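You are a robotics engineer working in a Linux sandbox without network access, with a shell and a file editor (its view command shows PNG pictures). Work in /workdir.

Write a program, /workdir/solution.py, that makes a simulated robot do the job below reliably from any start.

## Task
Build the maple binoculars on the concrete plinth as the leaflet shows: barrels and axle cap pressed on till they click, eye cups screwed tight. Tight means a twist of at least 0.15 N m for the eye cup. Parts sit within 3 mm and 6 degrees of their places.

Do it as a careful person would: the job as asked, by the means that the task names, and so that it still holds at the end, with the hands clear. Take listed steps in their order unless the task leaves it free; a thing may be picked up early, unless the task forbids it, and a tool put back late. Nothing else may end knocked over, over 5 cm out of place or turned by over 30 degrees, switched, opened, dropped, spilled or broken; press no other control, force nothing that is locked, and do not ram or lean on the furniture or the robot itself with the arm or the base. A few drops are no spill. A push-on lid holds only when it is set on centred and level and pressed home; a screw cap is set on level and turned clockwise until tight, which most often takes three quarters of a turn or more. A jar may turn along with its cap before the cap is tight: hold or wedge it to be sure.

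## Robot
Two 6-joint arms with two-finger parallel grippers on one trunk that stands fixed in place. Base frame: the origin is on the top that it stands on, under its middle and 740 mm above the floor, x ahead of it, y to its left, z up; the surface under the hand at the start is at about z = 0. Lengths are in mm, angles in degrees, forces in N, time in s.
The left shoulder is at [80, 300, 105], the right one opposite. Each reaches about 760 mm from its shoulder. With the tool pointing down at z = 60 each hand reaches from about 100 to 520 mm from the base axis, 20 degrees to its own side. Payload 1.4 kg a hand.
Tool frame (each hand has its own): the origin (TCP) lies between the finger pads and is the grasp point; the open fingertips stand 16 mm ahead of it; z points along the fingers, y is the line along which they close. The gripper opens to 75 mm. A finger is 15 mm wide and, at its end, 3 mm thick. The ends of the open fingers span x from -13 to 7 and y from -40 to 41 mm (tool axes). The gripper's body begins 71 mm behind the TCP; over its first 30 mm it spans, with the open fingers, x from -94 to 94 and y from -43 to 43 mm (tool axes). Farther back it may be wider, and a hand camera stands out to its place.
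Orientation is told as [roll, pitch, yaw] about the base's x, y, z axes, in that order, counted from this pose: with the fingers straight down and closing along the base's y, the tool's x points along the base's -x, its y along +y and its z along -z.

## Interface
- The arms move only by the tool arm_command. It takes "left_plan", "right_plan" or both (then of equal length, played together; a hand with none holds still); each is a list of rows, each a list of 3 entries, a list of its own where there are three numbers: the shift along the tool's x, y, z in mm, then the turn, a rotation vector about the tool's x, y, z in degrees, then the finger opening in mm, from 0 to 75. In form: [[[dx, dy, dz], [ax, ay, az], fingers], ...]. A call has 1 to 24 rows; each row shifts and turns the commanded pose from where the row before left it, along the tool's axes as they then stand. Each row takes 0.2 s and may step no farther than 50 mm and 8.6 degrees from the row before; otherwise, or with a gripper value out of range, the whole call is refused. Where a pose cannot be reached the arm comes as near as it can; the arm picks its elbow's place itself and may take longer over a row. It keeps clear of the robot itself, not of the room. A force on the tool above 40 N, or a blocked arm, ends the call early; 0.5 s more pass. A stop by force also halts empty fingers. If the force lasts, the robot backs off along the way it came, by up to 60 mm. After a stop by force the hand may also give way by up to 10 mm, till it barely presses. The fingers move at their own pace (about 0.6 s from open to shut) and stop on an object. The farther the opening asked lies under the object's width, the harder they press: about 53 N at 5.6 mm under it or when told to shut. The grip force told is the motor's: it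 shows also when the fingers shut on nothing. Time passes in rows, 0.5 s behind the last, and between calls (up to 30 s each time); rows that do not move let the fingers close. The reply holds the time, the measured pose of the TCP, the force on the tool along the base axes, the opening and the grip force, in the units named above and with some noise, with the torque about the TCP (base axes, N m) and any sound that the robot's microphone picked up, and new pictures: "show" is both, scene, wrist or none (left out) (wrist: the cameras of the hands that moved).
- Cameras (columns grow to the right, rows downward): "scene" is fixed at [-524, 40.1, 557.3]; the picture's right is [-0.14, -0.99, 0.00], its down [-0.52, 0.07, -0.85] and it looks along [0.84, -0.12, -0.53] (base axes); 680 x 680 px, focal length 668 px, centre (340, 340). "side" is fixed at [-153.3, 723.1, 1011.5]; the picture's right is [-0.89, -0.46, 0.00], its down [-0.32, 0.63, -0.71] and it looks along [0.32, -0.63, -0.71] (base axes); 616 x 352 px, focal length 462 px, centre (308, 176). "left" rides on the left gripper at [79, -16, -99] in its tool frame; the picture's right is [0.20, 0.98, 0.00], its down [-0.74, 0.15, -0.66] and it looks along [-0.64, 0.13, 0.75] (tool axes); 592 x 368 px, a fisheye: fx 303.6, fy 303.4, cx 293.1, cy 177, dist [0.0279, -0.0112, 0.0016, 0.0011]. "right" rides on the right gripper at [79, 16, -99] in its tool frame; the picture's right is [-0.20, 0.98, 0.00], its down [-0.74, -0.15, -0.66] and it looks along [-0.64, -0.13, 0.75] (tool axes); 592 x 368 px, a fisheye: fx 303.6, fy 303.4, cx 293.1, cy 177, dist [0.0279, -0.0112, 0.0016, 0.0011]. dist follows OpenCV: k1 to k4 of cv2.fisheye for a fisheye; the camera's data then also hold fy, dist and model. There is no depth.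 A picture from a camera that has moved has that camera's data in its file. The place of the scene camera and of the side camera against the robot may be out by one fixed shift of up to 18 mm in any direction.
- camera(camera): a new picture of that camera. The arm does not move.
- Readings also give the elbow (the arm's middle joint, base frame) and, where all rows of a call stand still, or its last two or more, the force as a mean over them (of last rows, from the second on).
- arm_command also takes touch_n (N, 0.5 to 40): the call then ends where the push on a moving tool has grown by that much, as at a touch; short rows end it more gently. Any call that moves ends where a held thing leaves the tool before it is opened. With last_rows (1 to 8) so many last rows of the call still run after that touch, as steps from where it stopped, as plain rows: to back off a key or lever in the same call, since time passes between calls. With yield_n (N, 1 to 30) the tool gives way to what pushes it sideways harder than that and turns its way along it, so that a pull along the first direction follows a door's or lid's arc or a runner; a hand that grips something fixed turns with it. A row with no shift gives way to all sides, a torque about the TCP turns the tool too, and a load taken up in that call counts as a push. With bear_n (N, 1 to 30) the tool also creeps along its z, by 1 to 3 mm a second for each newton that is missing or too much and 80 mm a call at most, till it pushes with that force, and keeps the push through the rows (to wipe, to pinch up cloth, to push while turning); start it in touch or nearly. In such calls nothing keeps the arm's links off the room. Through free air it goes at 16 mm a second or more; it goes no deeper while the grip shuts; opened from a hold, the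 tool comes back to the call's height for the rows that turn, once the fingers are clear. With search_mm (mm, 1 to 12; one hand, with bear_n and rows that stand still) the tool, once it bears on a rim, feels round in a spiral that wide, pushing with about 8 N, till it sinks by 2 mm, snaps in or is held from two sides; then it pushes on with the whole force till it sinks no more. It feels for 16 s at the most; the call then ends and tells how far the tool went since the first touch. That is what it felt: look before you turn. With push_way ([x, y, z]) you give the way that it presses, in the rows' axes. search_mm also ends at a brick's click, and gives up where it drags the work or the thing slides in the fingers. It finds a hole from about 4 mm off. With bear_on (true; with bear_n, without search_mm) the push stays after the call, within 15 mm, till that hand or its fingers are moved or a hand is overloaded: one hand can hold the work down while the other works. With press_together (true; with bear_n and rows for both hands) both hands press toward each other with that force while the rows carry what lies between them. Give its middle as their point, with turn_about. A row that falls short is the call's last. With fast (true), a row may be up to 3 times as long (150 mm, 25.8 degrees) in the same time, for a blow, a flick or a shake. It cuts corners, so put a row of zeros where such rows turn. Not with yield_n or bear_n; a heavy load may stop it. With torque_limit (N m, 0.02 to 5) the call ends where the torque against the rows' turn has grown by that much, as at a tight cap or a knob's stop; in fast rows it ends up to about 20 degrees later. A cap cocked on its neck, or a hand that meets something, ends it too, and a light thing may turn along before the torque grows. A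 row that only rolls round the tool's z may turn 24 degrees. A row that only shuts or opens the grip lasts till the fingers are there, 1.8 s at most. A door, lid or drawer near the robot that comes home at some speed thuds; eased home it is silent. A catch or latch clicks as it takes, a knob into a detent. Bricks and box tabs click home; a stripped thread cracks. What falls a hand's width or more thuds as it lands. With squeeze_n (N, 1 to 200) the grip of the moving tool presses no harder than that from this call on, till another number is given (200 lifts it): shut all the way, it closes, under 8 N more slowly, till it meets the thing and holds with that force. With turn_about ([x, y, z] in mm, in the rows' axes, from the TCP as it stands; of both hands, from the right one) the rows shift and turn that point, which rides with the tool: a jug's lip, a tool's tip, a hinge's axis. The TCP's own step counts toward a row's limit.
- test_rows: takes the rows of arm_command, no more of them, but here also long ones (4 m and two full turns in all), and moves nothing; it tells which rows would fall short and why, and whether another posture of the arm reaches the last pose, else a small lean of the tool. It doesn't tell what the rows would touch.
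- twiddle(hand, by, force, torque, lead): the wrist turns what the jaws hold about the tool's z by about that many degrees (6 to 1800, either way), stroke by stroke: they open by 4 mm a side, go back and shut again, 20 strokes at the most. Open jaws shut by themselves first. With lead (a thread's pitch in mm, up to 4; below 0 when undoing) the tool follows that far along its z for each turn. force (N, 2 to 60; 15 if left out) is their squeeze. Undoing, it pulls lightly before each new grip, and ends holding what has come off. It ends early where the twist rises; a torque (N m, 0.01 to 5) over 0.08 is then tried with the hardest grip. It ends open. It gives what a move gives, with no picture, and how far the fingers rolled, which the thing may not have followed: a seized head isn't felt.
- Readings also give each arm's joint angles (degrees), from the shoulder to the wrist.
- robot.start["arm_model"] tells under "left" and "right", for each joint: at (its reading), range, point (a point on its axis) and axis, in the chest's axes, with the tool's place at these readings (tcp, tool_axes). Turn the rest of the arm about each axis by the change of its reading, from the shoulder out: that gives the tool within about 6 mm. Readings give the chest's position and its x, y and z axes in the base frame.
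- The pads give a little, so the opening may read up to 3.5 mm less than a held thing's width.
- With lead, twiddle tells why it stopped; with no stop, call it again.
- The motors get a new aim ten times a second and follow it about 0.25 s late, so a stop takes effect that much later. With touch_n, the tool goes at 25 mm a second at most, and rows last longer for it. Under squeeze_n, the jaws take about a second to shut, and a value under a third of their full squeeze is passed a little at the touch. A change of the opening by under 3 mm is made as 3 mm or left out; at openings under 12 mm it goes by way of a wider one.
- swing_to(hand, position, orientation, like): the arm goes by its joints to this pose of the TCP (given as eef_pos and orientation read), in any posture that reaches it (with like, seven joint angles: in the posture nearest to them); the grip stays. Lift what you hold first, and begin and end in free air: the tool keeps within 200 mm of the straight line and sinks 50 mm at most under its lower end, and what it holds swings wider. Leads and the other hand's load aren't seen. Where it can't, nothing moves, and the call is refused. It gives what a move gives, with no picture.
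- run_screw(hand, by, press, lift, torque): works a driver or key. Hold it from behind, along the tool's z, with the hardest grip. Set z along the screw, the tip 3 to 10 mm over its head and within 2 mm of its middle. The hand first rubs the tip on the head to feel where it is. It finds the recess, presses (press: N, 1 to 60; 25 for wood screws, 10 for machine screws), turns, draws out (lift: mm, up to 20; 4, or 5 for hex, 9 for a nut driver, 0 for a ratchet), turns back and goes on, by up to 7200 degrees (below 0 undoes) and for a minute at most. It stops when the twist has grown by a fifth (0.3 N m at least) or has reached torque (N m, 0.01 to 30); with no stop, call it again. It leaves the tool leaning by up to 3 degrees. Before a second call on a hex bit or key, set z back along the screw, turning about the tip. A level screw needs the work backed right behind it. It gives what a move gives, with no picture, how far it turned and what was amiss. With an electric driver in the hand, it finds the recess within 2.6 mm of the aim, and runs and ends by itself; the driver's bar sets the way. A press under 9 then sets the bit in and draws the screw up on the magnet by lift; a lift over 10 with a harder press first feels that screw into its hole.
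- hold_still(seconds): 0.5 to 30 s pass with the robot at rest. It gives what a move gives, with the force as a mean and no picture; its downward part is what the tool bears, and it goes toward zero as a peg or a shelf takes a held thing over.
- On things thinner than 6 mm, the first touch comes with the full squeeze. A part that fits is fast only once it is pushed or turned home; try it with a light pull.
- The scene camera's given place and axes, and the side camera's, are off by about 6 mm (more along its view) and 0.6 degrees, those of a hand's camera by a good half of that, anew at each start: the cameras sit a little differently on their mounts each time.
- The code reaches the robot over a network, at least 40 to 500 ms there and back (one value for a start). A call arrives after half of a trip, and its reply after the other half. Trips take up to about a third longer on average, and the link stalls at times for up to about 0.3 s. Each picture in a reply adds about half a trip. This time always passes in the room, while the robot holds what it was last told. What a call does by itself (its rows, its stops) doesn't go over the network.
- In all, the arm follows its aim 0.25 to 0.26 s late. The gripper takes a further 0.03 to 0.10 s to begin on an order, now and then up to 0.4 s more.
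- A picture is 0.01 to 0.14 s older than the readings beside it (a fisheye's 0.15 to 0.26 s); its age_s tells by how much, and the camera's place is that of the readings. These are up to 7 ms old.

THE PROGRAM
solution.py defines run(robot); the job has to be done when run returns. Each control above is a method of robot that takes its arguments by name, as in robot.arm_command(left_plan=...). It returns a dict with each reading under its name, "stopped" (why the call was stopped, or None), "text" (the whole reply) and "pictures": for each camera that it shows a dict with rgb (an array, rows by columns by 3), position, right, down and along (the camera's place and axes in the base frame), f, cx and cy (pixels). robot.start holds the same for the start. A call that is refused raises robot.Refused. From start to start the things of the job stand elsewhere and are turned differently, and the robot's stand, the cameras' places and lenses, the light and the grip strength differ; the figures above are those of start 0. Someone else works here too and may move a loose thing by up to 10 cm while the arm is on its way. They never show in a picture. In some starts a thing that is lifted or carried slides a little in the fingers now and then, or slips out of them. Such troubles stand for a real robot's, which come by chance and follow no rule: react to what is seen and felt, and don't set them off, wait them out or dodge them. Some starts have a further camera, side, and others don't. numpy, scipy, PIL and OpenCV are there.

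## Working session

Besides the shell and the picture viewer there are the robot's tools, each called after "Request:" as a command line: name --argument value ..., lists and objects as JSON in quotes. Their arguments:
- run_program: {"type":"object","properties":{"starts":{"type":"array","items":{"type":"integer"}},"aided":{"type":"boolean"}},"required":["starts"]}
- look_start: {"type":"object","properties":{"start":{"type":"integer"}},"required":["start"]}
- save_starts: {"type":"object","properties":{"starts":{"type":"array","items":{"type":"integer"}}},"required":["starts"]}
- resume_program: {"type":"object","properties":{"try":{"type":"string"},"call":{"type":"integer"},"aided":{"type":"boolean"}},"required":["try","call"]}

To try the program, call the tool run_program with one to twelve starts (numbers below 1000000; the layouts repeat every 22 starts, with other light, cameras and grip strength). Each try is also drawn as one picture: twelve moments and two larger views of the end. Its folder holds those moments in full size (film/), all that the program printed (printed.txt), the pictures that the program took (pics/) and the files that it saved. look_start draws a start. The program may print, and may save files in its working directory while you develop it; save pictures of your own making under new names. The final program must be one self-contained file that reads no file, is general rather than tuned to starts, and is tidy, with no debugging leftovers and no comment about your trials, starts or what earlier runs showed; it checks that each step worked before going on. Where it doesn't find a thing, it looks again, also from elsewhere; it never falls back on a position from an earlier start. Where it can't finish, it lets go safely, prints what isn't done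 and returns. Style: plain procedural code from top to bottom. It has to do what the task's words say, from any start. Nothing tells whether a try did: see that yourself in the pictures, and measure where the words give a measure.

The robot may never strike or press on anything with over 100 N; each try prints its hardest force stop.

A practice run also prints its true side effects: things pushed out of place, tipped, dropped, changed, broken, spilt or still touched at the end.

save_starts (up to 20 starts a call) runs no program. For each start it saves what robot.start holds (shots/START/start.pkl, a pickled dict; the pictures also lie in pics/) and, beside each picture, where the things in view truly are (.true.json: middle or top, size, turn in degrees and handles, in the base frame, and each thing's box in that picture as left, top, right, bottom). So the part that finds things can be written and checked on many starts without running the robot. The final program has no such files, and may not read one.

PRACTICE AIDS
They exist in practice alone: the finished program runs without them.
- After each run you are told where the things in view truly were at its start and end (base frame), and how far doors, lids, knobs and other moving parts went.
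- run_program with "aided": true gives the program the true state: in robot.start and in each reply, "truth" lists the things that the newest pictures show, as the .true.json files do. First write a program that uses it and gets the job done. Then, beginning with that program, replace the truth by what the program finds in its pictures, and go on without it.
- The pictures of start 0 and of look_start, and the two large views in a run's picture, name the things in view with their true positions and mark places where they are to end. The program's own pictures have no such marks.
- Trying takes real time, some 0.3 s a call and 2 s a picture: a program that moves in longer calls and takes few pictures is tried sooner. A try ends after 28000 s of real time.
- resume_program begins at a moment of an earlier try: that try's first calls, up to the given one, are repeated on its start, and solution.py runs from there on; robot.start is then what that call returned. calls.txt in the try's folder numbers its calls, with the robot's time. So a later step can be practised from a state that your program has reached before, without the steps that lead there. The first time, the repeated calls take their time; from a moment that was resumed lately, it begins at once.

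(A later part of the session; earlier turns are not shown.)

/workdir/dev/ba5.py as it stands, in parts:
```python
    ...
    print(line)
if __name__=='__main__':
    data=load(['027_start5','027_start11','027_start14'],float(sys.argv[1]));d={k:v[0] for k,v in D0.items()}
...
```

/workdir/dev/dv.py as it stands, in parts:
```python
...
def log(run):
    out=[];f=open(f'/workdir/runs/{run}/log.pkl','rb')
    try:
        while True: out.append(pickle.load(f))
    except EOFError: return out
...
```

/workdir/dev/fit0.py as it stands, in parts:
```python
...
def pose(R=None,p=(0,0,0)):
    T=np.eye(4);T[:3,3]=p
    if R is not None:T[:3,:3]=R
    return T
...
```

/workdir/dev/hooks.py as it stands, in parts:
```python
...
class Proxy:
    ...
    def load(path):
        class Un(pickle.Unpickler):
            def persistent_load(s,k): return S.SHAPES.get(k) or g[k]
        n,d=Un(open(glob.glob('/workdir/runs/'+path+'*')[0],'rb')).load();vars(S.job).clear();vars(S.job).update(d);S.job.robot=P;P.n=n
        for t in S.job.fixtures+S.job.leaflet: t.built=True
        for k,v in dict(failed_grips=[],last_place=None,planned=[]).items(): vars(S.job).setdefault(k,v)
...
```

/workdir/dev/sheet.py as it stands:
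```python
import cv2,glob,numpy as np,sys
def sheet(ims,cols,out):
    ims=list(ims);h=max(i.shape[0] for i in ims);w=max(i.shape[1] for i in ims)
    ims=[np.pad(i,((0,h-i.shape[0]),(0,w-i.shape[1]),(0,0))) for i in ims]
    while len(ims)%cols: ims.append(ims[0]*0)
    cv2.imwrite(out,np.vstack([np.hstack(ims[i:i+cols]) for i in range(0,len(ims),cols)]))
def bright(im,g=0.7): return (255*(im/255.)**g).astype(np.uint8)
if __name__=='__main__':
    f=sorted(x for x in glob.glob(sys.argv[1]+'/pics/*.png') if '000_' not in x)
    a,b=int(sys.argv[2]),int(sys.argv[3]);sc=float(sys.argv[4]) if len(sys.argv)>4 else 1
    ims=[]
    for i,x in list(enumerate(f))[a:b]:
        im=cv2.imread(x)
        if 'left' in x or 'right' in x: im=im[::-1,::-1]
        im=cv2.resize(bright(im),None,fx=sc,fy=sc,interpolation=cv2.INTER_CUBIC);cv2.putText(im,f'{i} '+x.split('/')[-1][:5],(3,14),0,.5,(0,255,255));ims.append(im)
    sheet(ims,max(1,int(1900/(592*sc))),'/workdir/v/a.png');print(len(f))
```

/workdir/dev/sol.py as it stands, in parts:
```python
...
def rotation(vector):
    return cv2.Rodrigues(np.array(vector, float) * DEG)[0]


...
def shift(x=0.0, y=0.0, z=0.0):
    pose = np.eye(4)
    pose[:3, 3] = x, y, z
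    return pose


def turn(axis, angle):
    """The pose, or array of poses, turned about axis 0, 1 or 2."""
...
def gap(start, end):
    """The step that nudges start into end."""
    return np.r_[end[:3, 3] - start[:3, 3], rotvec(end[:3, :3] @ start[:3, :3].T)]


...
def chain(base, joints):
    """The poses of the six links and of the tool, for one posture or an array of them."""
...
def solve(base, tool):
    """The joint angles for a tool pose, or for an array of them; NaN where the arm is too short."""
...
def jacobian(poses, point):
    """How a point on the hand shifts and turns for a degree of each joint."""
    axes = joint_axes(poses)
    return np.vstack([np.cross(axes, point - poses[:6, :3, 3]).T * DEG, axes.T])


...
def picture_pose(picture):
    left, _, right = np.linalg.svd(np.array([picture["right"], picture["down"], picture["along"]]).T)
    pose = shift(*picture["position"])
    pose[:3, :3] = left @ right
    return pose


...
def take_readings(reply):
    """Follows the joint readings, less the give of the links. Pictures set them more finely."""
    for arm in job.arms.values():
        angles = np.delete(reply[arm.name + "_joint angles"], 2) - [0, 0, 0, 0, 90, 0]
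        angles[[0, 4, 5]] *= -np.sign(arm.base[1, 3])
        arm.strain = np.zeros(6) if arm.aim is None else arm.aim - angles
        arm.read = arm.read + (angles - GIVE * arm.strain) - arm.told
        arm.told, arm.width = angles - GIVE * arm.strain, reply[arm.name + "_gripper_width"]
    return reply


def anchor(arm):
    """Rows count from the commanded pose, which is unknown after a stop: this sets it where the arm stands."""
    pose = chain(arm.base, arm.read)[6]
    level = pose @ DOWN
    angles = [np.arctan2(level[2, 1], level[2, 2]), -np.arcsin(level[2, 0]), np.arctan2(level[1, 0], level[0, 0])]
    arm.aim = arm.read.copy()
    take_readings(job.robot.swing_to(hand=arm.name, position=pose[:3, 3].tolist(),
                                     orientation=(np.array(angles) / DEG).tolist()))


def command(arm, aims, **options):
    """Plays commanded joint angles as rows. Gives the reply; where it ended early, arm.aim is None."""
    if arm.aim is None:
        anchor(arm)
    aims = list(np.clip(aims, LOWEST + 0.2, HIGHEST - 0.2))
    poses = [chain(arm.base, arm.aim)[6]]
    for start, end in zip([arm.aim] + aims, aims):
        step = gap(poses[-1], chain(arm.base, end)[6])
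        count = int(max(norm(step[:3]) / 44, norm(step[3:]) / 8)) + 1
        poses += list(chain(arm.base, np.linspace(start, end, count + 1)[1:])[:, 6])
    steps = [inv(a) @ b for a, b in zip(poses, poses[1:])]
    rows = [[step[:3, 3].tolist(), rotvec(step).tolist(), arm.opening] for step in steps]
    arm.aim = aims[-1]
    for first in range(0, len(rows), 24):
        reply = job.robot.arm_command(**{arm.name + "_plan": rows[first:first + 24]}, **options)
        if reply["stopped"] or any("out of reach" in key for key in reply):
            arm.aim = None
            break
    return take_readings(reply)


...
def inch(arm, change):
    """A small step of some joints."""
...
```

```bash
cd /workdir; cat dev/t3.py; cat dev/zm.py; ls runs/028_start1/st | tail -8; ls runs/028_start21/st | tail -8; tail -40 runs/028_start1/log.txt | cut -c1-220
```

```text
def run(robot):
    import sys,time;sys.path.insert(0,'/workdir/dev');import hooks
    H=hooks.install(globals(),robot);H.load('025_start1/st/0307_engage');arm=job.arms['right'];step=job.steps[4];H.step=step
    part=held_by(arm);spin=turn(2,heading((inv(seat(step)[0])@world_pose(part))[:,0]))
    try:
        line_up(arm,step,spin,np.array([-0.3,0,8,0]))
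        dip(arm,8);look(arm);H.say(H.rel(arm))
        joints=posture(arm);rest=rest_aim(arm,joints)+friction(arm,joints)*(JOINTS==1)
        for f in (3,6,10,14,18,22,26,30):
            r=command(arm,[rest+strain_for(arm,joints,f)]*3);H.say(f,H.rel(arm),[k for k in r if not k.startswith(('left','right'))])
            if f in(14,30): look(arm);H.say(H.rel(arm))
        relax(arm);look(arm);H.say(H.rel(arm))
        set_fingers(arm,30);look(arm)
    except Exception: hooks.out(hooks.traceback.format_exc())
    H.finish()
import sys;sys.path.insert(0,'/workdir/dev')
from dv import *
def raw(run,n): return cv2.imdecode(pickle.load(open(f'/workdir/runs/{run}/ov/{n:04d}.pkl','rb'))['png'],1)[...,::-1]
def zm(items,crop=(200,40,420,200),sc=3.5,cols=2,name='a',both=True):
    ims=[]
    for run,n in items:
        run=glob.glob('/workdir/runs/'+run+'*')[0].split('/')[-1]
        im=bright(np.ascontiguousarray(raw(run,n)))[::-1,::-1]
        im=cv2.resize(np.ascontiguousarray(im[crop[1]:crop[3],crop[0]:crop[2]]),None,fx=sc,fy=sc,interpolation=cv2.INTER_CUBIC);cv2.putText(im,f'{run} {n}',(3,14),0,.5,(0,255,255));ims.append(im)
        if both:
            o=cv2.imread(f'/workdir/runs/{run}/ov/{n:04d}.jpg');c=[int(v*1.5) for v in crop];ims.append(cv2.resize(o[c[1]:c[3],c[0]:c[2]],im.shape[1::-1],interpolation=cv2.INTER_CUBIC))
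    sheet(ims,cols,f'/workdir/v/{name}.png')
0383_pick.pkl
0392_put_on.pkl
0398_engage.pkl
0422_carry_out.pkl
0422_pick.pkl
0428_carry_out.pkl
0428_pick.pkl
0431_end.pkl
0390_engage.pkl
0401_carry_out.pkl
0401_pick.pkl
0411_put_on.pkl
0416_engage.pkl
0428_carry_out.pkl
0428_pick.pkl
0440_end.pkl
[385]   look r 18  pli0:91 bar2:95 hoo3:50 hou4:100 bar5:91 bri10:85 hoo13:61
[387]   look r 18  pli0:97 yok1:97 bar2:79 hoo3:87 bar5:100 hoo13:71
[389]   settle 1 steps [ 0.54 -0.26 -2.82 -0.35  0.29 -0.1 ] -> [ 0.67  0.37 -0.55  0.04  0.06 -0.06] 0.9
[391]   look r 18  pli0:99 yok1:99 bar2:100 hoo3:77 bar5:100 hoo13:73
[392]  pick -> width 28.5 in hand off plan [ 0.2  -0.04  0.96  0.03  0.29  0.15]
[392]  put_on yoke
[394]   look r 18 HELD 96% step [ 0.09 -0.03 -0.1   0.07  0.02  0.15] yok1:96 hou4:88 hou6:82 bri10:95
[396]   look r 18 HELD 97% step [ 0.13 -0.01 -0.13  0.09  0.01  0.19] yok1:98 hou4:88 hou6:74 bri10:90
[398]   settle 1 steps [-3.51 -2.26 -0.42 -0.26  0.56 -0.2 ] -> [-0.41  0.25  0.07  0.09 -0.18 -0.02] 0.4
[398]   engage yoke
[399]     look r 18 HELD 97% step [ 0.16 -0.02 -0.17  0.    0.01  0.29] yok1:97 hou4:84 hou6:92 bri10:94
[401]     settle 2 steps [-1.1   0.56 -0.86  0.38 -0.74 -0.16] -> [-0.63  0.15 -0.21  0.26 -0.91 -0.21] 2.3
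[402]     look r 18 HELD 95% step [ 0.17 -0.01 -0.19  0.15  0.03  0.16] yok1:96 hou4:85 hou6:90 bri10:95
[404]     settle 2 steps [-0.26  0.11 -0.33  0.21 -0.9  -0.12] -> [-0.13  0.27 -0.34  0.3  -0.99 -0.29] 1.3
[405]     look r 18 HELD 95% step [ 0.18 -0.   -0.22  0.22  0.01  0.1 ] yok1:95 hou4:93 hou6:93 bri10:92
[407]     settle 2 steps [-0.26  0.07 -0.4   0.34 -1.01 -0.42] -> [-1.54 -0.73 -1.88 -0.04 -0.46  0.09] 7.1
[408]     look r 18 HELD 96% step [ 0.17  0.03 -0.18 -0.01  0.04  0.19] yok1:97 hou4:73 hou6:85 bri10:97
[410]     settle 2 steps [-1.29 -0.66 -2.23 -0.1  -0.43  0.17] -> [-0.52 -0.19 -1.22  0.11 -0.75 -0.09] 2.9
[411]     look r 18 HELD 95% step [ 0.16  0.02 -0.19  0.1   0.01  0.15] yok1:96 hou4:86 hou6:90 bri10:92
[413]     settle 2 steps [-0.65 -0.25 -1.19  0.19 -0.77 -0.21] -> [ 0.96 -0.83 -1.33 -0.24 -0.63 -0.14] 3.8
[414]     look r 18 HELD 97% step [ 0.16  0.03 -0.19  0.07  0.04  0.11] yok1:97 hou4:91 hou6:93 bri10:100
[416]     settle 2 steps [ 0.82 -0.56 -0.77 -0.22 -0.65 -0.02] -> [ 0.38 -0.12 -0.41 -0.04 -0.63  0.1 ] 1.1
[417]     look r 18 HELD 97% step [ 0.17  0.03 -0.21  0.08  0.02  0.13] yok1:97 hou4:91 hou6:92 bri10:100
[417]    line_up -> PECK want [0.03 0.03] got [-0.3   0.21] yaw -0.02 -0.15
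[418]    dip -> al/ac [-0.47  2.39] over-top -6.2 over-seat 39.6 tilt [0.42 1.66] yaw -0.1 F [1.6, -1.1, -1.3] w 28.5 
[418]   engage -> al/ac [-0.47  2.39] over-top -6.2 over-seat 39.6 tilt [0.42 1.66] yaw -0.1 F [1.6, -1.1, -1.3] w 28.5
[419]   slide_home -> al/ac [0.71 0.7 ] over-top -45.2 over-seat 0.5 tilt [-0.47 -0.02] yaw -0.4 F [0.7, 0.5, 1.3] w 28.5 
[422]   look r 18  yok1:93 bar2:100 hou4:82 hou6:82 bri10:77
[422] carry_out -> PLACED yoke [-0.48  0.22 -0.16 -0.21] slant 0.6
[422] carry_out === 10 focus ring cpu 23 real 954
[422]  pick right focus ring17 at [  71. -155.] slant 0 w 26 cost 7.6 tilt 25 q [ 96. -28. 149.  55.  24.  81.] -> [ 379. -218.  154.] slant 0 q [18.  3. 92. 64. 12. 29.]
[425]   look r 18  pli0:97 bar5:97
   !! #426  right hand out of reach, approached as far as the arm can: row 7 (row 7: the arm would meet the robot's body; short by 5.0 mm and 0.0 degrees)
[426] PRINT Trying again: the right arm was stopped on its way.
[428] carry_out === 10 focus ring cpu 24 real 967
[428]  pick right focus ring17 at [  71. -155.] slant 0 w 26 cost 7.6 tilt 25 q [ 96. -28. 149.  55.  24.  81.] -> [ 379. -218.  154.] slant 0 q [18.  3. 92. 64. 12. 29.]
[430]   look r 18  pli0:98 bar5:96
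   !! #431  right hand out of reach, approached as far as the arm can: row 7 (row 7: the arm would meet the robot's body; short by 5.0 mm and 0.0 degrees)
[431] PRINT Trying again: the right arm was stopped on its way.
[431] PRINT dev budget
```

```bash
cd /workdir; tail -50 runs/028_start21/log.txt | cut -c1-220
```

```text
[377]   look r 18  hou9:92
[379]   settle 1 steps [-1.63  0.83 -2.38 -0.38  0.18 -0.4 ] -> [-0.58 -0.61  0.06 -0.26  0.09 -0.45] 0.7
[381]   look r 18  hou9:95
[382]  pick -> width 46.8 in hand off plan [ 1.83 -0.81 -0.2   0.11  0.65  1.02]
[382]  put_on prism housing
[385]   look r 18 HELD 91% step [ 0.25 -0.14 -0.17 -0.04  0.49  0.29] pli0:100 bri1:89 hou9:91 bar17:79
[387]   look r 18 HELD 92% step [ 0.46 -0.15 -0.33 -0.02  0.72  0.5 ] SLID pli0:97 bri1:95 hou9:92 bar17:84
[390]   settle 2 steps [-0.31 -1.21  2.11 -0.2  -0.19 -0.06] -> [-0.21  0.25 -0.77  0.16  0.36 -0.01] 0.7
[390]   engage prism housing
[391]     look r 18 HELD 90% step [ 0.2   0.04 -0.17  0.04  0.13 -0.12] pli0:86 bri1:96 hou9:90 bar17:77
[393]     settle 2 steps [-0.49  0.02 -1.98  0.16 -0.05  0.06] -> [-0.26  0.07  0.24  0.22 -0.46  0.07] 0.8
[394]     look r 18 HELD 86% step [ 0.18  0.01 -0.15  0.05  0.11 -0.06] pli0:79 bri1:98 hou9:87 bar17:86
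[395]     settle 1 steps [-0.41  0.1   0.17  0.23 -0.47  0.03] -> [-0.2  -0.04  0.16  0.18 -0.52 -0.27] 0.7
[396]     look r 18 HELD 92% step [ 0.23  0.03 -0.18  0.07  0.14 -0.06] pli0:69 bri1:95 hou9:92 bar17:86
[396]    line_up -> PECK want [-0.    0.03] got [0.13 0.25] yaw 0.00 0.17
[397]    dip -> al/ac [0.12 0.13] over-top -4.3 over-seat 8.0 tilt [0.5  1.23] yaw 0.2 F [-1.6, -0.2, -1.7] w 46.8 
[397]   engage -> al/ac [0.12 0.13] over-top -4.3 over-seat 8.0 tilt [0.5  1.23] yaw 0.2 F [-1.6, -0.2, -1.7] w 46.8
[398]   slide_home -> al/ac [-0.27  0.2 ] over-top -11.7 over-seat 0.6 tilt [-0.1  -0.13] yaw 0.2 F [-1.0, 0.6, -0.2] w 46.8 
[401]   look r 18  pli0:100 bri1:86 hou9:88 bar17:97
[401] carry_out -> PLACED prism housing [ 0.5  -0.4  -0.42  0.24] slant 0.7
[401] carry_out === 9 yoke cpu 24 real 759
[401]  pick right yoke5 at [ 478. -407.] slant 0 w 30 cost 6.5 tilt 25 q [-14.  25. 101.  31.   0.   2.] -> [ 368. -212.  142.] slant 0 q [21.  4. 91. 74. 22. 63.]
[403]   look r 18  
[405]   look r 18  yok5:95 rin11:99
[408]   settle 2 steps [ 0.53 -0.03 -5.67  0.22  0.24 -0.  ] -> [-0.48 -0.03 -0.35  0.03 -0.02 -0.03] 0.6
[410]   look r 18  yok5:94 rin11:100
[411]  pick -> width 28.4 in hand off plan [ 0.73 -1.04  0.15  0.45  0.03 -0.2 ]
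[411]  put_on yoke
[413]   look r 18 HELD 95% step [ 0.2   0.12 -0.37 -0.1   0.1   0.09] pli0:100 bri1:84 hou3:88 yok5:95 hou9:83 bar17:92
[415]   look r 18 HELD 94% step [ 0.23  0.12 -0.42  0.12  0.15 -0.05] pli0:100 bri1:91 hou3:87 yok5:95 hou9:80 bar17:90
[416]   settle 0 steps [ 0.35 -1.06  0.49 -0.06 -0.03  0.05] -> [ 0.35 -1.06  0.49 -0.06 -0.03  0.05] 0.8
[416]   engage yoke
[417]     look r 18 HELD 93% step [ 0.28  0.14 -0.41  0.33  0.15 -0.17] pli0:100 bri1:92 hou3:98 yok5:94 hou9:90 bar17:88
[419]     settle 2 steps [-0.16 -0.42 -0.91  0.2  -0.59  0.03] -> [-0.36 -0.41  0.15  0.33 -0.83 -0.13] 1.7
[420]     look r 18 HELD 92% step [ 0.25  0.13 -0.42  0.31  0.1  -0.21] pli0:100 bri1:100 hou3:90 yok5:92 hou9:90 bar17:94
[422]     settle 2 steps [-0.37 -0.67  0.05  0.37 -0.85 -0.2 ] -> [-0.12  0.04 -0.68  0.45 -0.61  0.03] 1.0
[423]     look r 18 HELD 96% step [ 0.27  0.13 -0.43  0.07  0.16 -0.06] pli0:100 bri1:87 hou3:94 yok5:96 hou9:85 bar17:93
[423]    line_up -> PECK want [-0.11  0.11] got [-0.    0.31] yaw 0.02 0.23
[424]    dip -> al/ac [1.32 1.45] over-top -5.6 over-seat 40.7 tilt [0.21 1.81] yaw 0.1 F [-3.1, -1.2, -4.8] w 28.4 
[424]   engage -> al/ac [1.32 1.45] over-top -5.6 over-seat 40.7 tilt [0.21 1.81] yaw 0.1 F [-3.1, -1.2, -4.8] w 28.4
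[425]   slide_home -> al/ac [-1.59  0.6 ] over-top -45.7 over-seat 0.6 tilt [0.07 0.2 ] yaw 0.3 F [1.3, 1.0, 0.6] w 28.4 
[428]   look r 18  pli0:100 bri1:91 hou3:86 yok5:84 hou9:86 bar17:90
[428] carry_out -> PLACED yoke [-0.49 -0.23  0.01  0.41] slant 0.5
[428] carry_out === 10 focus ring cpu 25 real 806
[428]  pick right focus ring13 at [262. 231.] slant 0 w 26 cost 12.4 tilt 49 q [ 60.  50.  64.  35. -41. -47.] -> [ 368. -212.  153.] slant 0 q [ 35.  -1. 101.  68.  47.  73.]
[431]   look r 18  rin13:95
[433]   look r 18  rin13:90
[440]   settle 6 steps [-5.68  2.41 -4.1  -0.69  0.57 -0.04] -> [-3.66  3.92  1.68  0.01 -0.25  0.69] 4.8
[440] PRINT Trying again: the hand does not get round the focus ring.
[440] PRINT dev budget
```

```bash
cd /workdir; cat dev/dv.py | head -60; cat > /tmp/i1.py <<'E'
import sys;sys.path.insert(0,'/workdir/dev')
from dv import *
np.set_printoptions(precision=2,suppress=True,linewidth=200)
def recs_(f):
    r=[];h=open(f,'rb')
    while True:
        try:r.append(pickle.load(h))
        except EOFError: return r
for run,lo,hi in (('028_start21',190,197),('028_start21',310,317),('028_start21',434,441),('028_start9',417,424)):
    print(run)
    L={r[0]:r for r in recs_(f'/workdir/runs/{run}/log.pkl')}
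    for n,tag,q,kk,ch,dq,lag in recs_(f'/workdir/runs/{run}/inch.pkl'):
        if lo<=n<=hi: print(n,q.round(0),'want',ch,'got',dq,'kick',np.where(ch>0,kk[1],kk[0])*(ch!=0),L[n][3]['right_force'])
    print(lag)
E
python3 /tmp/i1.py
```

```text
import sys,pickle,time,json,glob;sys.path.insert(0,'/workdir/dev')
import numpy as np,cv2
from sheet import sheet,bright
np.set_printoptions(precision=2,suppress=True,linewidth=200)
def overlay(S,view,rgb,sc=1.5,crop=None,parts=None):
    im=cv2.resize(bright(rgb[...,::-1]),None,fx=sc,fy=sc,interpolation=cv2.INTER_CUBIC)
    for p in (parts or S.job.parts):
        if p.holder not in (None,view.arm) or not S.in_picture(view,p): continue
        A=S.seen_pose(view,p);P,_=S.visible_edges(view,p,A)
        for u in (S.project(view,S.apply(A,P))+.5)*sc-.5:
            im[min(int(u[1]+.5),im.shape[0]-1),min(int(u[0]+.5),im.shape[1]-1)]=(0,255,255) if p.number in view.seen else (255,0,255)
    for c in cv2.findContours(view.hand,cv2.RETR_LIST,cv2.CHAIN_APPROX_SIMPLE)[0]: cv2.polylines(im,[(c*sc).astype(np.int32)],True,(255,128,0))
    if crop: im=im[int(crop[1]*sc):int(crop[3]*sc),int(crop[0]*sc):int(crop[2]*sc)]
    return np.ascontiguousarray(im[::-1,::-1])
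PAL=np.array([(60,140,60),(150,150,150),(200,230,230),(110,190,240),(30,60,130),(0,0,255),(255,80,0),(0,220,255),(160,120,60),(0,0,0)],np.uint8)
def cmap(view): return np.ascontiguousarray(PAL[view.colours][::-1,::-1])
def things(s):
    th={}
    for f in sorted(glob.glob(f'/workdir/shots/{s%22}/pics/*.true.json')):
        for t in json.load(open(f))['things']: th[(t['name'],tuple(t['centre']))]=t
    return list(th.values())
def log(run):
    out=[];f=open(f'/workdir/runs/{run}/log.pkl','rb')
    try:
        while True: out.append(pickle.load(f))
    except EOFError: return out
def recs(f):
    out=[];f=open(f,'rb')
    try:
        while True: out.append(pickle.load(f))
    except EOFError: return out
def show(run,nums,cols=2,crop=None,sc=1,name='a'):
    ims=[]
    for n in nums:
        im=cv2.imread(f'/workdir/runs/{run}/ov/{n:04d}.jpg')
        if crop: im=im[crop[1]:crop[3],crop[0]:crop[2]].copy();cv2.putText(im,str(n),(3,14),0,.5,(0,255,255))
        ims.append(cv2.resize(im,None,fx=sc,fy=sc,interpolation=cv2.INTER_CUBIC))
    sheet(ims,cols,f'/workdir/v/{name}.png')
028_start21
191 [-3. 57. 48. 37. -2. -3.] want [ 0.    0.   -0.36  1.05  0.12  0.  ] got [-0.01 -0.04  0.25  0.36  0.01 -0.1 ] kick [0.   0.   1.75 1.26 1.81 0.  ] [1.1, 0.1, -0.3]
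192 [-3. 56. 48. 37. -2. -3.] want [ 0.   -0.25  0.    0.21  0.    0.  ] got [ 0.   -0.93  1.76 -0.5   0.    0.  ] kick [0.   1.12 0.   1.26 0.   0.  ] [8.6, -0.3, 1.5]
193 [-3. 56. 50. 37. -2. -3.] want [ 0.    0.   -0.3  -0.49  0.1   0.14] got [ 0.    0.    0.05 -1.73  0.1   0.1 ] kick [0.   0.   1.75 1.52 1.81 1.2 ] [0.7, -0.1, -0.5]
194 [-3. 56. 50. 35. -2. -3.] want [ 0.    0.   -0.33  1.19  0.    0.07] got [ 0.   -0.    0.3   0.43 -0.    0.  ] kick [0.   0.   1.75 1.59 0.   1.25] [-0.5, 0.0, -1.5]
195 [-3. 56. 50. 35. -2. -3.] want [ 0.   -0.29  0.    0.25  0.    0.07] got [ 0.    0.01  0.    0.04  0.   -0.01] kick [0.   0.79 0.   1.59 0.   1.25] [9.1, 0.1, 1.3]
196 [-3. 56. 50. 35. -2. -3.] want [ 0.   -0.31  0.    0.21  0.    0.07] got [ 0.   -0.1   0.73  0.11  0.    0.  ] kick [0.   1.12 0.   1.83 0.   1.33] [11.7, 0.0, 2.8]
[[-0.98 -1.31  0.22 -1.38 -1.38 -1.16]
 [ 0.58 -0.52  0.77  0.9   1.04  0.46]]
028_start21
311 [50. 24. 96. 56. 16. 91.] want [ 0.    0.    1.16 -0.29  0.15  0.06] got [-0.02  0.09  0.53 -0.03  0.   -0.01] kick [0.   0.   0.94 1.89 1.48 1.49] [-0.9, -0.3, 0.4]
312 [49. 24. 97. 56. 16. 91.] want [ 0.    0.    0.52 -0.16  0.1   0.05] got [ 0.    0.    0.11 -0.31 -0.01 -0.  ] kick [0.   0.   0.94 1.89 1.48 1.49] [-2.6, -3.1, -0.2]
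313 [49. 24. 97. 56. 16. 91.] want [0.   0.   0.42 0.13 0.11 0.  ] got [ 0.    0.   -0.1   0.43 -0.    0.  ] kick [0.   0.   1.28 1.81 1.6  0.  ] [-4.4, -5.3, -0.1]
314 [49. 24. 97. 56. 16. 91.] want [ 0.    0.    0.52 -0.28  0.11  0.06] got [ 0.    0.    0.1  -0.22  0.22  0.21] kick [0.   0.   1.61 1.72 1.73 1.55] [-3.5, -5.2, -2.2]
315 [49. 24. 97. 56. 17. 91.] want [ 0.    0.    0.4   0.   -0.11  0.  ] got [ 0.    0.    0.    0.   -0.11  0.  ] kick [0.   0.   1.75 0.   1.44 0.  ] [-4.1, -4.3, -1.4]
316 [49. 24. 97. 56. 17. 91.] want [0.  0.  0.4 0.  0.  0. ] got [ 0.   0.  -0.1  0.   0.   0. ] kick [0.   0.   1.75 0.   0.   0.  ] [-3.3, -4.3, -0.8]
[[-0.98 -1.31  0.22 -1.38 -1.38 -1.16]
 [ 0.58 -0.52  0.77  0.9   1.04  0.46]]
028_start21
435 [ 60.  49.  65.  32. -41. -49.] want [ 0.71  0.    0.89 -1.21  0.44  1.12] got [ 0.12  0.03  0.35 -0.74  0.31  0.63] kick [1.35 0.   1.39 1.48 1.61 1.24] [-0.6, -1.2, -1.4]
436 [ 60.  49.  65.  31. -41. -48.] want [0.56 0.25 0.   0.   0.   0.48] got [ 0.82 -0.01  0.    0.    0.    0.22] kick [1.35 0.68 0.   0.   0.   1.24] [-1.2, -0.7, -1.1]
437 [ 61.  49.  65.  31. -41. -48.] want [0.   0.   0.19 0.   0.93 0.46] got [-0.09  0.12 -0.1   0.    0.56  0.09] kick [0.   0.   1.39 0.   1.61 1.53] [-2.5, -3.1, -0.4]
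438 [ 61.  49.  65.  31. -40. -48.] want [0.   0.   0.19 0.   0.06 0.39] got [0.   0.   0.72 0.   0.15 0.22] kick [0.   0.   1.39 0.   1.61 1.53] [-2.2, -1.5, -1.3]
439 [ 61.  49.  66.  31. -40. -48.] want [-0.12  0.   -0.37 -0.27 -0.48  0.23] got [-0.9   0.   -1.25 -0.09 -0.84  0.1 ] kick [1.36 0.   1.03 1.48 1.98 1.71] [4.2, 6.1, 2.2]
440 [ 60.  49.  64.  31. -41. -48.] want [ 0.74  0.    0.92 -0.21  0.24  0.08] got [ 0.15 -0.    1.25 -0.01 -0.07 -0.1 ] kick [1.05 0.   1.05 1.69 1.51 1.85] [-2.1, -3.9, -1.4]
[[-0.98 -1.31  0.22 -1.38 -1.38 -1.16]
 [ 0.58 -0.52  0.77  0.9   1.04  0.46]]
028_start9
418 [52. 60. 42. 29. -6. -7.] want [ 0.31  0.    0.18  0.39 -0.16  0.  ] got [ 0.14  0.   -0.57  0.79 -0.11  0.  ] kick [1.   0.   1.52 1.75 1.77 0.  ] [-7.2, -8.7, -4.1]
419 [53. 60. 41. 30. -6. -7.] want [ 0.18  0.    0.74 -0.36 -0.05  0.  ] got [ 0.13  0.    0.94 -0.11 -0.    0.  ] kick [1.19 0.   1.75 1.55 1.83 0.  ] [-5.1, -7.4, -2.7]
420 [53. 60. 42. 30. -6. -7.] want [ 0.    0.   -0.17 -0.29 -0.19  0.  ] got [ 0.    0.   -0.73 -0.1   0.02  0.  ] kick [0.   0.   0.63 1.82 1.88 0.  ] [1.8, 3.2, 1.5]
421 [53. 60. 41. 29. -6. -7.] want [ 0.    0.    0.47  0.   -0.2   0.  ] got [ 0.    0.   -0.93  0.41 -0.22  0.  ] kick [0.   0.   1.54 0.   2.11 0.  ] [-7.4, -10.1, -2.3]
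422 [53. 60. 40. 30. -6. -7.] want [ 0.    0.    1.45 -0.53  0.   -0.05] got [-0.   -0.11  0.1   0.01 -0.11 -0.11] kick [0.   0.   1.75 2.03 0.   1.24] [2.4, 2.6, 0.7]
423 [53. 59. 41. 30. -6. -7.] want [ 0.    0.    1.58 -0.72  0.1   0.04] got [0.   0.01 0.09 0.01 0.01 0.01] kick [0.   0.   1.75 2.03 1.8  0.91] [2.2, 3.7, 2.0]
[[-0.78 -1.42  0.09 -1.55 -1.21 -1.  ]
 [ 0.51 -0.5   0.73  1.17  1.38  0.56]]
```

```bash
cd /workdir; cat > dev/aims.py <<'E'
import sys;sys.path.insert(0,'/workdir/dev')
from dv import *
import sol as S
def aims(run,name='right'):
    base=S.shift(60,-300 if name=='right' else 300);pose=None;out=[]
    for n,fn,kw,r in log(run):
        if fn=='swing_to' and kw['hand']==name:
            a=kw['orientation'];pose=S.shift(*kw['position'])@S.turn(2,a[2])@S.turn(1,a[1])@S.turn(0,a[0])@S.inv(S.DOWN)
        elif fn=='arm_command' and name+'_plan' in kw:
            for d,v,o in kw[name+'_plan']:
                st=S.shift(*d);st[:3,:3]=S.rotation(v);pose=pose@st
            if r['stopped']: continue
        else: continue
        q=np.delete(r[name+'_joint angles'],2)-[0,0,0,0,90,0];q[[0,4,5]]*=-np.sign(base[1,3])
        P=S.chain(base,q);J=S.jacobian(P,P[6][:3,3]);J=J*np.repeat([1/S.DEG/1000,1],3)[:,None]
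        w=np.r_[r[name+'_force'],r[name+'_wrist_torque']]
        out.append((n,fn,q,S.solve(base,pose)-q,-J.T@w/S.STIFFNESS,len(kw.get(name+'_plan',[])),r,S.gap(P[6],pose)))
    return out
if __name__=='__main__':
    for n,fn,q,mine,felt,k,r,g in aims(sys.argv[1]):
        if int(sys.argv[2])<=n<=int(sys.argv[3]): print(n,fn[:3],k,q.round(0),'mine',mine,'felt',felt,'diff',(mine-felt).round(1),r['right_force'])
E
python3 dev/aims.py 028_start21 170 215
```

```text
171 arm 4 [ 25.  -2. 114.  47.   2.   6.] mine [-0.23 -0.13 -0.28  0.05 -0.18 -0.31] felt [-0.15 -0.15 -0.05  0.63  0.41  0.25] diff [-0.1  0.  -0.2 -0.6 -0.6 -0.6] [0.3, 0.7, -0.8]
172 arm 4 [ 26.  -2. 114.  47.   2.   6.] mine [-0.17 -0.14 -0.28  0.06 -0.28 -0.73] felt [ 0.17 -0.09 -0.3  -1.6  -0.6   0.17] diff [-0.3 -0.   0.   1.7  0.3 -0.9] [-0.7, -1.2, -0.4]
174 arm 3 [ 26.  -2. 114.  47.   2.   6.] mine [-0.11 -0.18 -0.29  0.4  -0.19 -0.3 ] felt [ 0.05 -0.22 -0.3  -0.58 -0.19  0.17] diff [-0.2  0.   0.   1.   0.  -0.5] [-0.2, -0.4, -1.2]
175 arm 3 [ 26.  -2. 114.  47.   2.   6.] mine [-0.11 -0.18 -0.29 -0.   -0.19 -0.32] felt [ 0.01 -0.27 -0.73 -3.57 -0.23  0.21] diff [-0.1  0.1  0.4  3.6  0.  -0.5] [-2.1, -1.1, -1.2]
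177 arm 3 [ 26.  -2. 114.  47.   2.   6.] mine [-0.11 -0.12 -0.32  0.19 -0.14 -0.27] felt [-0.13 -0.04 -0.21 -1.35  0.58 -0.18] diff [ 0.  -0.1 -0.1  1.5 -0.7 -0.1] [-1.1, 0.2, -0.1]
178 arm 3 [ 26.  -2. 114.  47.   2.   6.] mine [-0.11 -0.12 -0.22 -0.01 -0.24 -0.27] felt [ 0.06 -0.35 -0.89 -3.81 -0.25  0.25] diff [-0.2  0.2  0.7  3.8  0.  -0.5] [-2.4, -1.5, -1.9]
180 arm 6 [ 26.   1. 114.  47.   2.   6.] mine [-0.08 -0.2  -0.36  0.37 -0.12 -0.27] felt [ 0.26 -0.3  -0.76 -3.54 -1.1   0.29] diff [-0.3  0.1  0.4  3.9  1.  -0.6] [-1.7, -2.1, -1.3]
181 arm 5 [ 25.  -0. 116.  45.   2.   8.] mine [-0.19 -0.64  0.36 -0.26 -0.24 -0.17] felt [-0.08 -0.08 -0.01  0.38  0.32 -0.09] diff [-0.1 -0.6  0.4 -0.6 -0.6 -0.1] [0.2, 0.5, -0.4]
182 arm 1 [ 25.  -0. 116.  45.   2.   8.] mine [-0.16 -0.09 -0.27  0.07 -0.22 -0.28] felt [ 0.04 -0.   -0.04 -0.43 -0.47  0.28] diff [-0.2 -0.1 -0.2  0.5  0.3 -0.6] [-0.1, -0.3, 0.1]
183 arm 7 [ 25.  -3. 109.  54.   2.   8.] mine [-0.11  0.38 -0.86  0.38 -0.31 -0.31] felt [-0.06 -0.34 -0.81 -3.49  0.37  0.03] diff [-0.   0.7 -0.   3.9 -0.7 -0.3] [-2.3, -0.8, -2.0]
185 arm 24 [-3. 48. 44. 49. -2. -4.] mine [-0.54  2.24 -2.28  0.12 -1.12 -1.05] felt [ -0.63  -1.87  -3.05 -21.66   1.11  -1.19] diff [ 0.1  4.1  0.8 21.8 -2.2  0.1] [-14.7, 2.5, -5.0]
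186 arm 4 [-3. 48. 44. 49. -2. -4.] mine [-0.37  0.14 -0.82  0.99 -0.1  -0.24] felt [-0.46 -1.14 -1.55 -9.93  1.2  -0.24] diff [ 0.1  1.3  0.7 10.9 -1.3 -0. ] [-6.8, 1.4, -3.2]
188 arm 12 [-3. 55. 50. 38. -2. -3.] mine [-0.34 -0.13 -1.32  0.65 -0.13 -0.26] felt [-0.07 -0.77 -1.07 -6.55  0.03 -0.01] diff [-0.3  0.6 -0.3  7.2 -0.2 -0.3] [-4.6, 0.4, -1.3]
190 arm 5 [-3. 57. 48. 37. -2. -3.] mine [-0.25 -0.83  0.64  0.12 -0.08 -0.25] felt [0.02 0.7  1.22 8.42 0.   0.04] diff [-0.3 -1.5 -0.6 -8.3 -0.1 -0.3] [6.4, -0.4, 0.9]
191 arm 4 [-3. 57. 48. 38. -2. -3.] mine [-0.23 -0.06 -0.5   0.73 -0.16 -0.21] felt [-0.05  0.    0.16  1.72  0.1  -0.19] diff [-0.2 -0.1 -0.7 -1.  -0.3 -0. ] [1.1, 0.1, -0.3]
192 arm 3 [-3. 56. 49. 37. -2. -3.] mine [-0.24  0.56 -1.95  0.74 -0.15 -0.32] felt [-0.08  1.01  1.69 11.01  0.03  0.21] diff [ -0.2  -0.5  -3.6 -10.3  -0.2  -0.5] [8.6, -0.3, 1.5]
193 arm 3 [-3. 56. 50. 35. -2. -3.] mine [-0.24 -0.13 -0.59  1.23 -0.16 -0.27] felt [ 0.05 -0.13  0.02  0.86 -0.08 -0.18] diff [-0.3  0.  -0.6  0.4 -0.1 -0.1] [0.7, -0.1, -0.5]
194 arm 4 [-3. 56. 50. 36. -2. -3.] mine [-0.24 -0.13 -0.55  0.8  -0.15 -0.32] felt [ 0.05 -0.63 -0.45 -1.38 -0.2  -0.31] diff [-0.3  0.5 -0.1  2.2  0.  -0. ] [-0.5, 0.0, -1.5]
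195 arm 3 [-3. 56. 50. 36. -2. -3.] mine [-0.24 -0.42 -0.15  0.27 -0.15 -0.25] felt [-0.23  1.    1.76 11.78  0.49 -0.21] diff [ -0.   -1.4  -1.9 -11.5  -0.6  -0. ] [9.1, 0.1, 1.3]
196 arm 3 [-3. 56. 50. 36. -2. -3.] mine [-0.24 -0.32 -0.85  0.17 -0.15 -0.25] felt [-0.26  1.76  2.56 15.78  0.73 -0.19] diff [  0.   -2.1  -3.4 -15.6  -0.9  -0.1] [11.7, 0.0, 2.8]
197 arm 13 [-4. 47. 46. 50. -2. -4.] mine [-0.41  0.18 -1.19  0.94 -0.2  -0.24] felt [ -0.22  -1.57  -2.29 -15.04   0.3   -0.14] diff [-0.2  1.8  1.1 16.  -0.5 -0.1] [-10.2, 1.1, -4.4]
198 arm 11 [ 1. 57. 26. 62. 17. 26.] mine [ 0.11 -0.77  2.15 -0.54 -0.2  -0.01] felt [ 0.18  1.54  1.35  7.58 -0.76 -0.29] diff [-0.1 -2.3  0.8 -8.1  0.6  0.3] [4.2, -0.6, 4.0]
200 arm 13 [ 0. 58. 41. 45. 16. 25.] mine [-0.26  0.81 -0.76  0.97 -0.1  -0.13] felt [  0.28  -1.48  -2.51 -18.39  -1.29   1.53] diff [-0.5  2.3  1.8 19.4  1.2 -1.7] [-14.0, 0.0, -2.3]
202 arm 7 [ 0. 63. 36. 47. 17. 25.] mine [-0.26 -1.53  0.6  -0.5  -0.06 -0.2 ] felt [-0.2   2.05  2.9  20.88  1.55 -1.89] diff [ -0.1  -3.6  -2.3 -21.4  -1.6   1.7] [15.8, -0.4, 3.0]
203 arm 4 [ 0. 62. 34. 48. 17. 25.] mine [-0.2   1.24 -1.74  1.36 -0.14 -0.15] felt [  0.44  -1.52  -2.23 -16.53  -1.27   1.5 ] diff [-0.6  2.8  0.5 17.9  1.1 -1.7] [-12.7, -0.4, -2.5]
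204 arm 4 [-0. 63. 36. 48. 17. 25.] mine [-0.12 -0.6  -0.61 -0.41 -0.13 -0.15] felt [-0.79  2.2   2.79 19.05  2.09 -1.9 ] diff [  0.7  -2.8  -3.4 -19.5  -2.2   1.7] [13.9, 1.1, 3.6]
205 arm 4 [-0. 62. 35. 48. 17. 25.] mine [-0.25  0.69 -1.7   1.02 -0.14 -0.15] felt [-0.04  0.08  0.4   4.    0.34 -0.37] diff [-0.2  0.6 -2.1 -3.  -0.5  0.2] [3.3, -0.1, -0.2]
206 arm 3 [ 0. 62. 35. 48. 17. 25.] mine [-0.31  0.43 -1.35  0.6  -0.14 -0.05] felt [  0.23  -1.61  -2.07 -14.22  -0.4    1.33] diff [-0.5  2.   0.7 14.8  0.3 -1.4] [-10.6, -0.1, -2.8]
207 arm 1 [-0. 63. 34. 48. 17. 25.] mine [-0.21 -0.06 -0.18  0.13 -0.14 -0.16] felt [-0.14  0.9   1.16  8.14  0.36 -0.63] diff [-0.1 -1.  -1.3 -8.  -0.5  0.5] [5.9, 0.0, 1.5]
209 arm 14 [-0. 55. 29. 55. 16. 24.] mine [-0.15  0.61 -2.26  0.23 -0.12 -0.44] felt [-0.05 -1.13 -1.12 -6.98  0.22  0.23] diff [-0.1  1.7 -1.1  7.2 -0.3 -0.7] [-4.1, 0.4, -2.9]
210 arm 24 [ 11.   4. 100.  41.  15.  22.] mine [ 0.39 -1.82  1.27 -1.57 -1.07 -1.1 ] felt [ 0.18  0.68  2.01 10.99 -1.02 -0.97] diff [  0.2  -2.5  -0.7 -12.6  -0.1  -0.1] [7.4, 0.6, 3.5]
211 arm 11 [ 14.  -4. 112.  38.  15.  23.] mine [-0.35 -0.84  0.04 -0.51 -0.25 -0.48] felt [-0.07  0.3   1.02  5.24 -0.11 -0.23] diff [-0.3 -1.1 -1.  -5.8 -0.1 -0.2] [3.6, 0.9, 1.8]
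213 arm 7 [ 14.  -4. 118.  31.  15.  23.] mine [-0.47 -0.29 -0.36 -0.64 -0.39 -0.63] felt [ 0.03 -0.36 -0.48 -1.73  0.14  0.32] diff [-0.5  0.1  0.1  1.1 -0.5 -1. ] [-0.5, -0.3, -1.4]
215 arm 5 [ 14.  -4. 120.  29.  15.  23.] mine [-0.56  0.12 -0.43 -0.61 -0.4  -0.68] felt [ 0.37 -0.12 -0.55 -3.13 -1.31  0.53] diff [-0.9  0.2  0.1  2.5  0.9 -1.2] [-1.9, -1.8, -0.4]
```

```bash
cd /workdir; cat > /tmp/i2.py <<'E'
import sys;sys.path.insert(0,'/workdir/dev')
from aims import *
base=S.shift(60,-300)
for n,fn,q,mine,felt,k,r,g in aims(sys.argv[1]):
    if int(sys.argv[2])<=n<=int(sys.argv[3]):
        P=S.chain(base,q);J=S.jacobian(P,P[6][:3,3])*np.repeat([1/S.DEG/1000,1],3)[:,None]
        w=-np.linalg.solve(J.T,mine*S.STIFFNESS)
        print(n,k,q.round(0),'mine',mine,'pred',w[:3].round(1),w[3:],'read',r['right_force'],r['right_wrist_torque'],'gap',g[:3].round(1))
E
python3 /tmp/i2.py 028_start21 171 215
```

```text
171 4 [ 25.  -2. 114.  47.   2.   6.] mine [-0.23 -0.13 -0.28  0.05 -0.18 -0.31] pred [-1.2  0.9 -1.5] [-0.11 -0.33 -0.08] read [0.3, 0.7, -0.8] [-0.03, -0.02, 0.06] gap [ 1.4 -0.3  2. ]
172 4 [ 26.  -2. 114.  47.   2.   6.] mine [-0.17 -0.14 -0.28  0.06 -0.28 -0.73] pred [-1.2  0.8 -1.5] [-0.1  -0.32 -0.15] read [-0.7, -1.2, -0.4] [0.03, 0.0, 0.0] gap [ 1.3 -0.1  2. ]
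174 3 [ 26.  -2. 114.  47.   2.   6.] mine [-0.11 -0.18 -0.29  0.4  -0.19 -0.3 ] pred [-0.7  0.4 -1.8] [-0.01 -0.3  -0.07] read [-0.2, -0.4, -1.2] [0.02, -0.03, 0.02] gap [-0.1 -0.3  2.1]
175 3 [ 26.  -2. 114.  47.   2.   6.] mine [-0.11 -0.18 -0.29 -0.   -0.19 -0.32] pred [-0.8  0.4 -1.5] [-0.05 -0.23 -0.07] read [-2.1, -1.1, -1.2] [-0.03, -0.01, 0.01] gap [1.4 0.4 2.4]
177 3 [ 26.  -2. 114.  47.   2.   6.] mine [-0.11 -0.12 -0.32  0.19 -0.14 -0.27] pred [-1.2  0.2 -1.8] [ 0.04 -0.38 -0.06] read [-1.1, 0.2, -0.1] [-0.01, 0.01, -0.01] gap [ 0.9 -0.   2.1]
178 3 [ 26.  -2. 114.  47.   2.   6.] mine [-0.11 -0.12 -0.22 -0.01 -0.24 -0.27] pred [-0.8  0.4 -1.2] [-0.06 -0.22 -0.07] read [-2.4, -1.5, -1.9] [0.04, -0.08, 0.02] gap [1.1 0.4 1.7]
180 6 [ 26.   1. 114.  47.   2.   6.] mine [-0.08 -0.2  -0.36  0.37 -0.12 -0.27] pred [-1.   0.1 -2.1] [ 0.05 -0.35 -0.05] read [-1.7, -2.1, -1.3] [0.01, -0.01, -0.01] gap [ 0.4 -0.1  2.5]
181 5 [ 25.  -0. 116.  45.   2.   8.] mine [-0.19 -0.64  0.36 -0.26 -0.24 -0.17] pred [4.3 3.2 1.1] [-0.77  1.15 -0.07] read [0.2, 0.5, -0.4] [-0.01, 0.01, 0.0] gap [-0.2 -0.6  1.6]
182 1 [ 25.  -0. 116.  45.   2.   8.] mine [-0.16 -0.09 -0.27  0.07 -0.22 -0.28] pred [-1.3  0.4 -1.4] [-0.04 -0.34 -0.07] read [-0.1, -0.3, 0.1] [-0.06, 0.0, 0.02] gap [1.2 0.1 1.8]
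183 7 [ 25.  -3. 109.  54.   2.   8.] mine [-0.11  0.38 -0.86  0.38 -0.31 -0.31] pred [-6.  -2.1 -4.8] [ 0.62 -1.67 -0.06] read [-2.3, -0.8, -2.0] [0.04, -0.04, 0.01] gap [2.  1.  2.3]
185 24 [-3. 48. 44. 49. -2. -4.] mine [-0.54  2.24 -2.28  0.12 -1.12 -1.05] pred [-64.    6.1 -26.1] [ -1.16 -16.82  -0.87] read [-14.7, 2.5, -5.0] [-0.02, 0.03, -0.13] gap [ 6.3 -3.4 -7.6]
186 4 [-3. 48. 44. 49. -2. -4.] mine [-0.37  0.14 -0.82  0.99 -0.1  -0.24] pred [-17.6   2.2  -9. ] [-0.39 -5.   -0.25] read [-6.8, 1.4, -3.2] [0.01, -0.11, 0.04] gap [-1.5 -3.5  1.9]
188 12 [-3. 55. 50. 38. -2. -3.] mine [-0.34 -0.13 -1.32  0.65 -0.13 -0.26] pred [-21.4   2.3  -7.4] [-0.42 -5.59 -0.25] read [-4.6, 0.4, -1.3] [-0.03, 0.0, 0.0] gap [ 2.5 -3.6  8.5]
190 5 [-3. 57. 48. 37. -2. -3.] mine [-0.25 -0.83  0.64  0.12 -0.08 -0.25] pred [19.3 -0.5  3.3] [0.14 4.5  0.02] read [6.4, -0.4, 0.9] [0.02, 0.01, 0.0] gap [-2.  -2.5  4.1]
191 4 [-3. 57. 48. 38. -2. -3.] mine [-0.23 -0.06 -0.5   0.73 -0.16 -0.21] pred [-9.   1.3 -3.2] [-0.23 -2.44 -0.15] read [1.1, 0.1, -0.3] [0.01, -0.1, -0.03] gap [-0.9 -2.1  2.3]
192 3 [-3. 56. 49. 37. -2. -3.] mine [-0.24  0.56 -1.95  0.74 -0.15 -0.32] pred [-38.8   3.2 -10.4] [-0.61 -9.71 -0.34] read [8.6, -0.3, 1.5] [-0.02, 0.11, 0.01] gap [ 3.9 -2.6  5.3]
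193 3 [-3. 56. 50. 35. -2. -3.] mine [-0.24 -0.13 -0.59  1.23 -0.16 -0.27] pred [-10.    1.4  -3.9] [-0.25 -2.82 -0.17] read [0.7, -0.1, -0.5] [0.02, -0.06, -0.03] gap [-2.3 -2.2  2.6]
194 4 [-3. 56. 50. 36. -2. -3.] mine [-0.24 -0.13 -0.55  0.8  -0.15 -0.32] pred [-8.8  1.3 -3.3] [-0.22 -2.42 -0.17] read [-0.5, 0.0, -1.5] [0.01, -0.04, -0.06] gap [-0.8 -2.3  3.2]
195 3 [-3. 56. 50. 36. -2. -3.] mine [-0.24 -0.42 -0.15  0.27 -0.15 -0.25] pred [ 1.1  0.7 -1. ] [-0.1   0.06 -0.1 ] read [9.1, 0.1, 1.3] [0.02, 0.04, -0.03] gap [-0.  -2.3  4.7]
196 3 [-3. 56. 50. 36. -2. -3.] mine [-0.24 -0.32 -0.85  0.17 -0.15 -0.25] pred [-11.3   1.4  -4.4] [-0.26 -2.98 -0.17] read [11.7, 0.0, 2.8] [0.05, 0.08, -0.01] gap [ 2.9 -2.5  8.4]
197 13 [-4. 47. 46. 50. -2. -4.] mine [-0.41  0.18 -1.19  0.94 -0.2  -0.24] pred [-23.4   2.8 -12.2] [-0.53 -6.62 -0.29] read [-10.2, 1.1, -4.4] [-0.05, -0.08, 0.0] gap [-0.3 -3.7  3.8]
198 11 [ 1. 57. 26. 62. 17. 26.] mine [ 0.11 -0.77  2.15 -0.54 -0.2  -0.01] pred [119.5   6.9  59.8] [ 2.33 32.46 -6.58] read [4.2, -0.6, 4.0] [-0.01, 0.01, 0.02] gap [-2.9  1.6 -4.4]
200 13 [ 0. 58. 41. 45. 16. 25.] mine [-0.26  0.81 -0.76  0.97 -0.1  -0.13] pred [-27.   -0.4  -7. ] [-0.48 -6.8   1.28] read [-14.0, 0.0, -2.3] [-0.04, -0.07, -0.05] gap [-2.1 -2.6 -5.3]
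202 7 [ 0. 63. 36. 47. 17. 25.] mine [-0.26 -1.53  0.6  -0.5  -0.06 -0.2 ] pred [38.7  2.   7.1] [ 0.37  9.32 -1.99] read [15.8, -0.4, 3.0] [0.14, 0.12, 0.05] gap [ 1.6 -2.8 12.9]
203 4 [ 0. 62. 34. 48. 17. 25.] mine [-0.2   1.24 -1.74  1.36 -0.14 -0.15] pred [-70.6  -1.8 -19.5] [ -1.24 -17.65   3.48] read [-12.7, -0.4, -2.5] [0.0, -0.13, 0.01] gap [-1.1 -1.8 -4.6]
204 4 [-0. 63. 36. 48. 17. 25.] mine [-0.12 -0.6  -0.61 -0.41 -0.13 -0.15] pred [-7.7  0.1 -3.9] [-0.24 -2.01  0.33] read [13.9, 1.1, 3.6] [0.04, 0.09, 0.01] gap [ 4.3 -1.  10.6]
205 4 [-0. 62. 35. 48. 17. 25.] mine [-0.25  0.69 -1.7   1.02 -0.14 -0.15] pred [-60.4  -1.2 -17.1] [ -1.11 -15.15   2.97] read [3.3, -0.1, -0.2] [0.01, 0.0, 0.01] gap [ 0.7 -2.4  1.5]
206 3 [ 0. 62. 35. 48. 17. 25.] mine [-0.31  0.43 -1.35  0.6  -0.14 -0.05] pred [-44.5  -0.7 -12.7] [ -0.86 -11.17   2.17] read [-10.6, -0.1, -2.8] [0.03, -0.12, 0.06] gap [ 1.5 -2.9  2.8]
207 1 [-0. 63. 34. 48. 17. 25.] mine [-0.21 -0.06 -0.18  0.13 -0.14 -0.16] pred [-4.6  0.4 -1.6] [-0.18 -1.2   0.16] read [5.9, 0.0, 1.5] [-0.01, 0.02, 0.01] gap [ 0.  -1.9  1.4]
209 14 [-0. 55. 29. 55. 16. 24.] mine [-0.15  0.61 -2.26  0.23 -0.12 -0.44] pred [-91.9  -2.4 -45.5] [ -2.39 -24.75   4.49] read [-4.1, 0.4, -2.9] [0.02, 0.01, -0.04] gap [ 4.  -1.5  7.6]
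210 24 [ 11.   4. 100.  41.  15.  22.] mine [ 0.39 -1.82  1.27 -1.57 -1.07 -1.1 ] pred [16.7  3.6  8. ] [-0.57  4.83 -1.11] read [7.4, 0.6, 3.5] [-0.03, 0.05, -0.1] gap [-1.3  4.8  6.5]
211 11 [ 14.  -4. 112.  38.  15.  23.] mine [-0.35 -0.84  0.04 -0.51 -0.25 -0.48] pred [4.  3.3 0.3] [-0.54  1.05 -0.44] read [3.6, 0.9, 1.8] [-0.06, 0.07, -0.01] gap [ 1.5 -1.4  5.5]
213 7 [ 14.  -4. 118.  31.  15.  23.] mine [-0.47 -0.29 -0.36 -0.64 -0.39 -0.63] pred [-0.9  2.6 -1.5] [-0.42 -0.22 -0.29] read [-0.5, -0.3, -1.4] [0.0, 0.04, 0.04] gap [ 4.2 -1.2  4.9]
215 5 [ 14.  -4. 120.  29.  15.  23.] mine [-0.56  0.12 -0.43 -0.61 -0.4  -0.68] pred [-3.5  2.3 -1.4] [-0.37 -0.76 -0.22] read [-1.9, -1.8, -0.4] [0.01, 0.01, 0.0] gap [ 4.5 -1.8  2.9]
```

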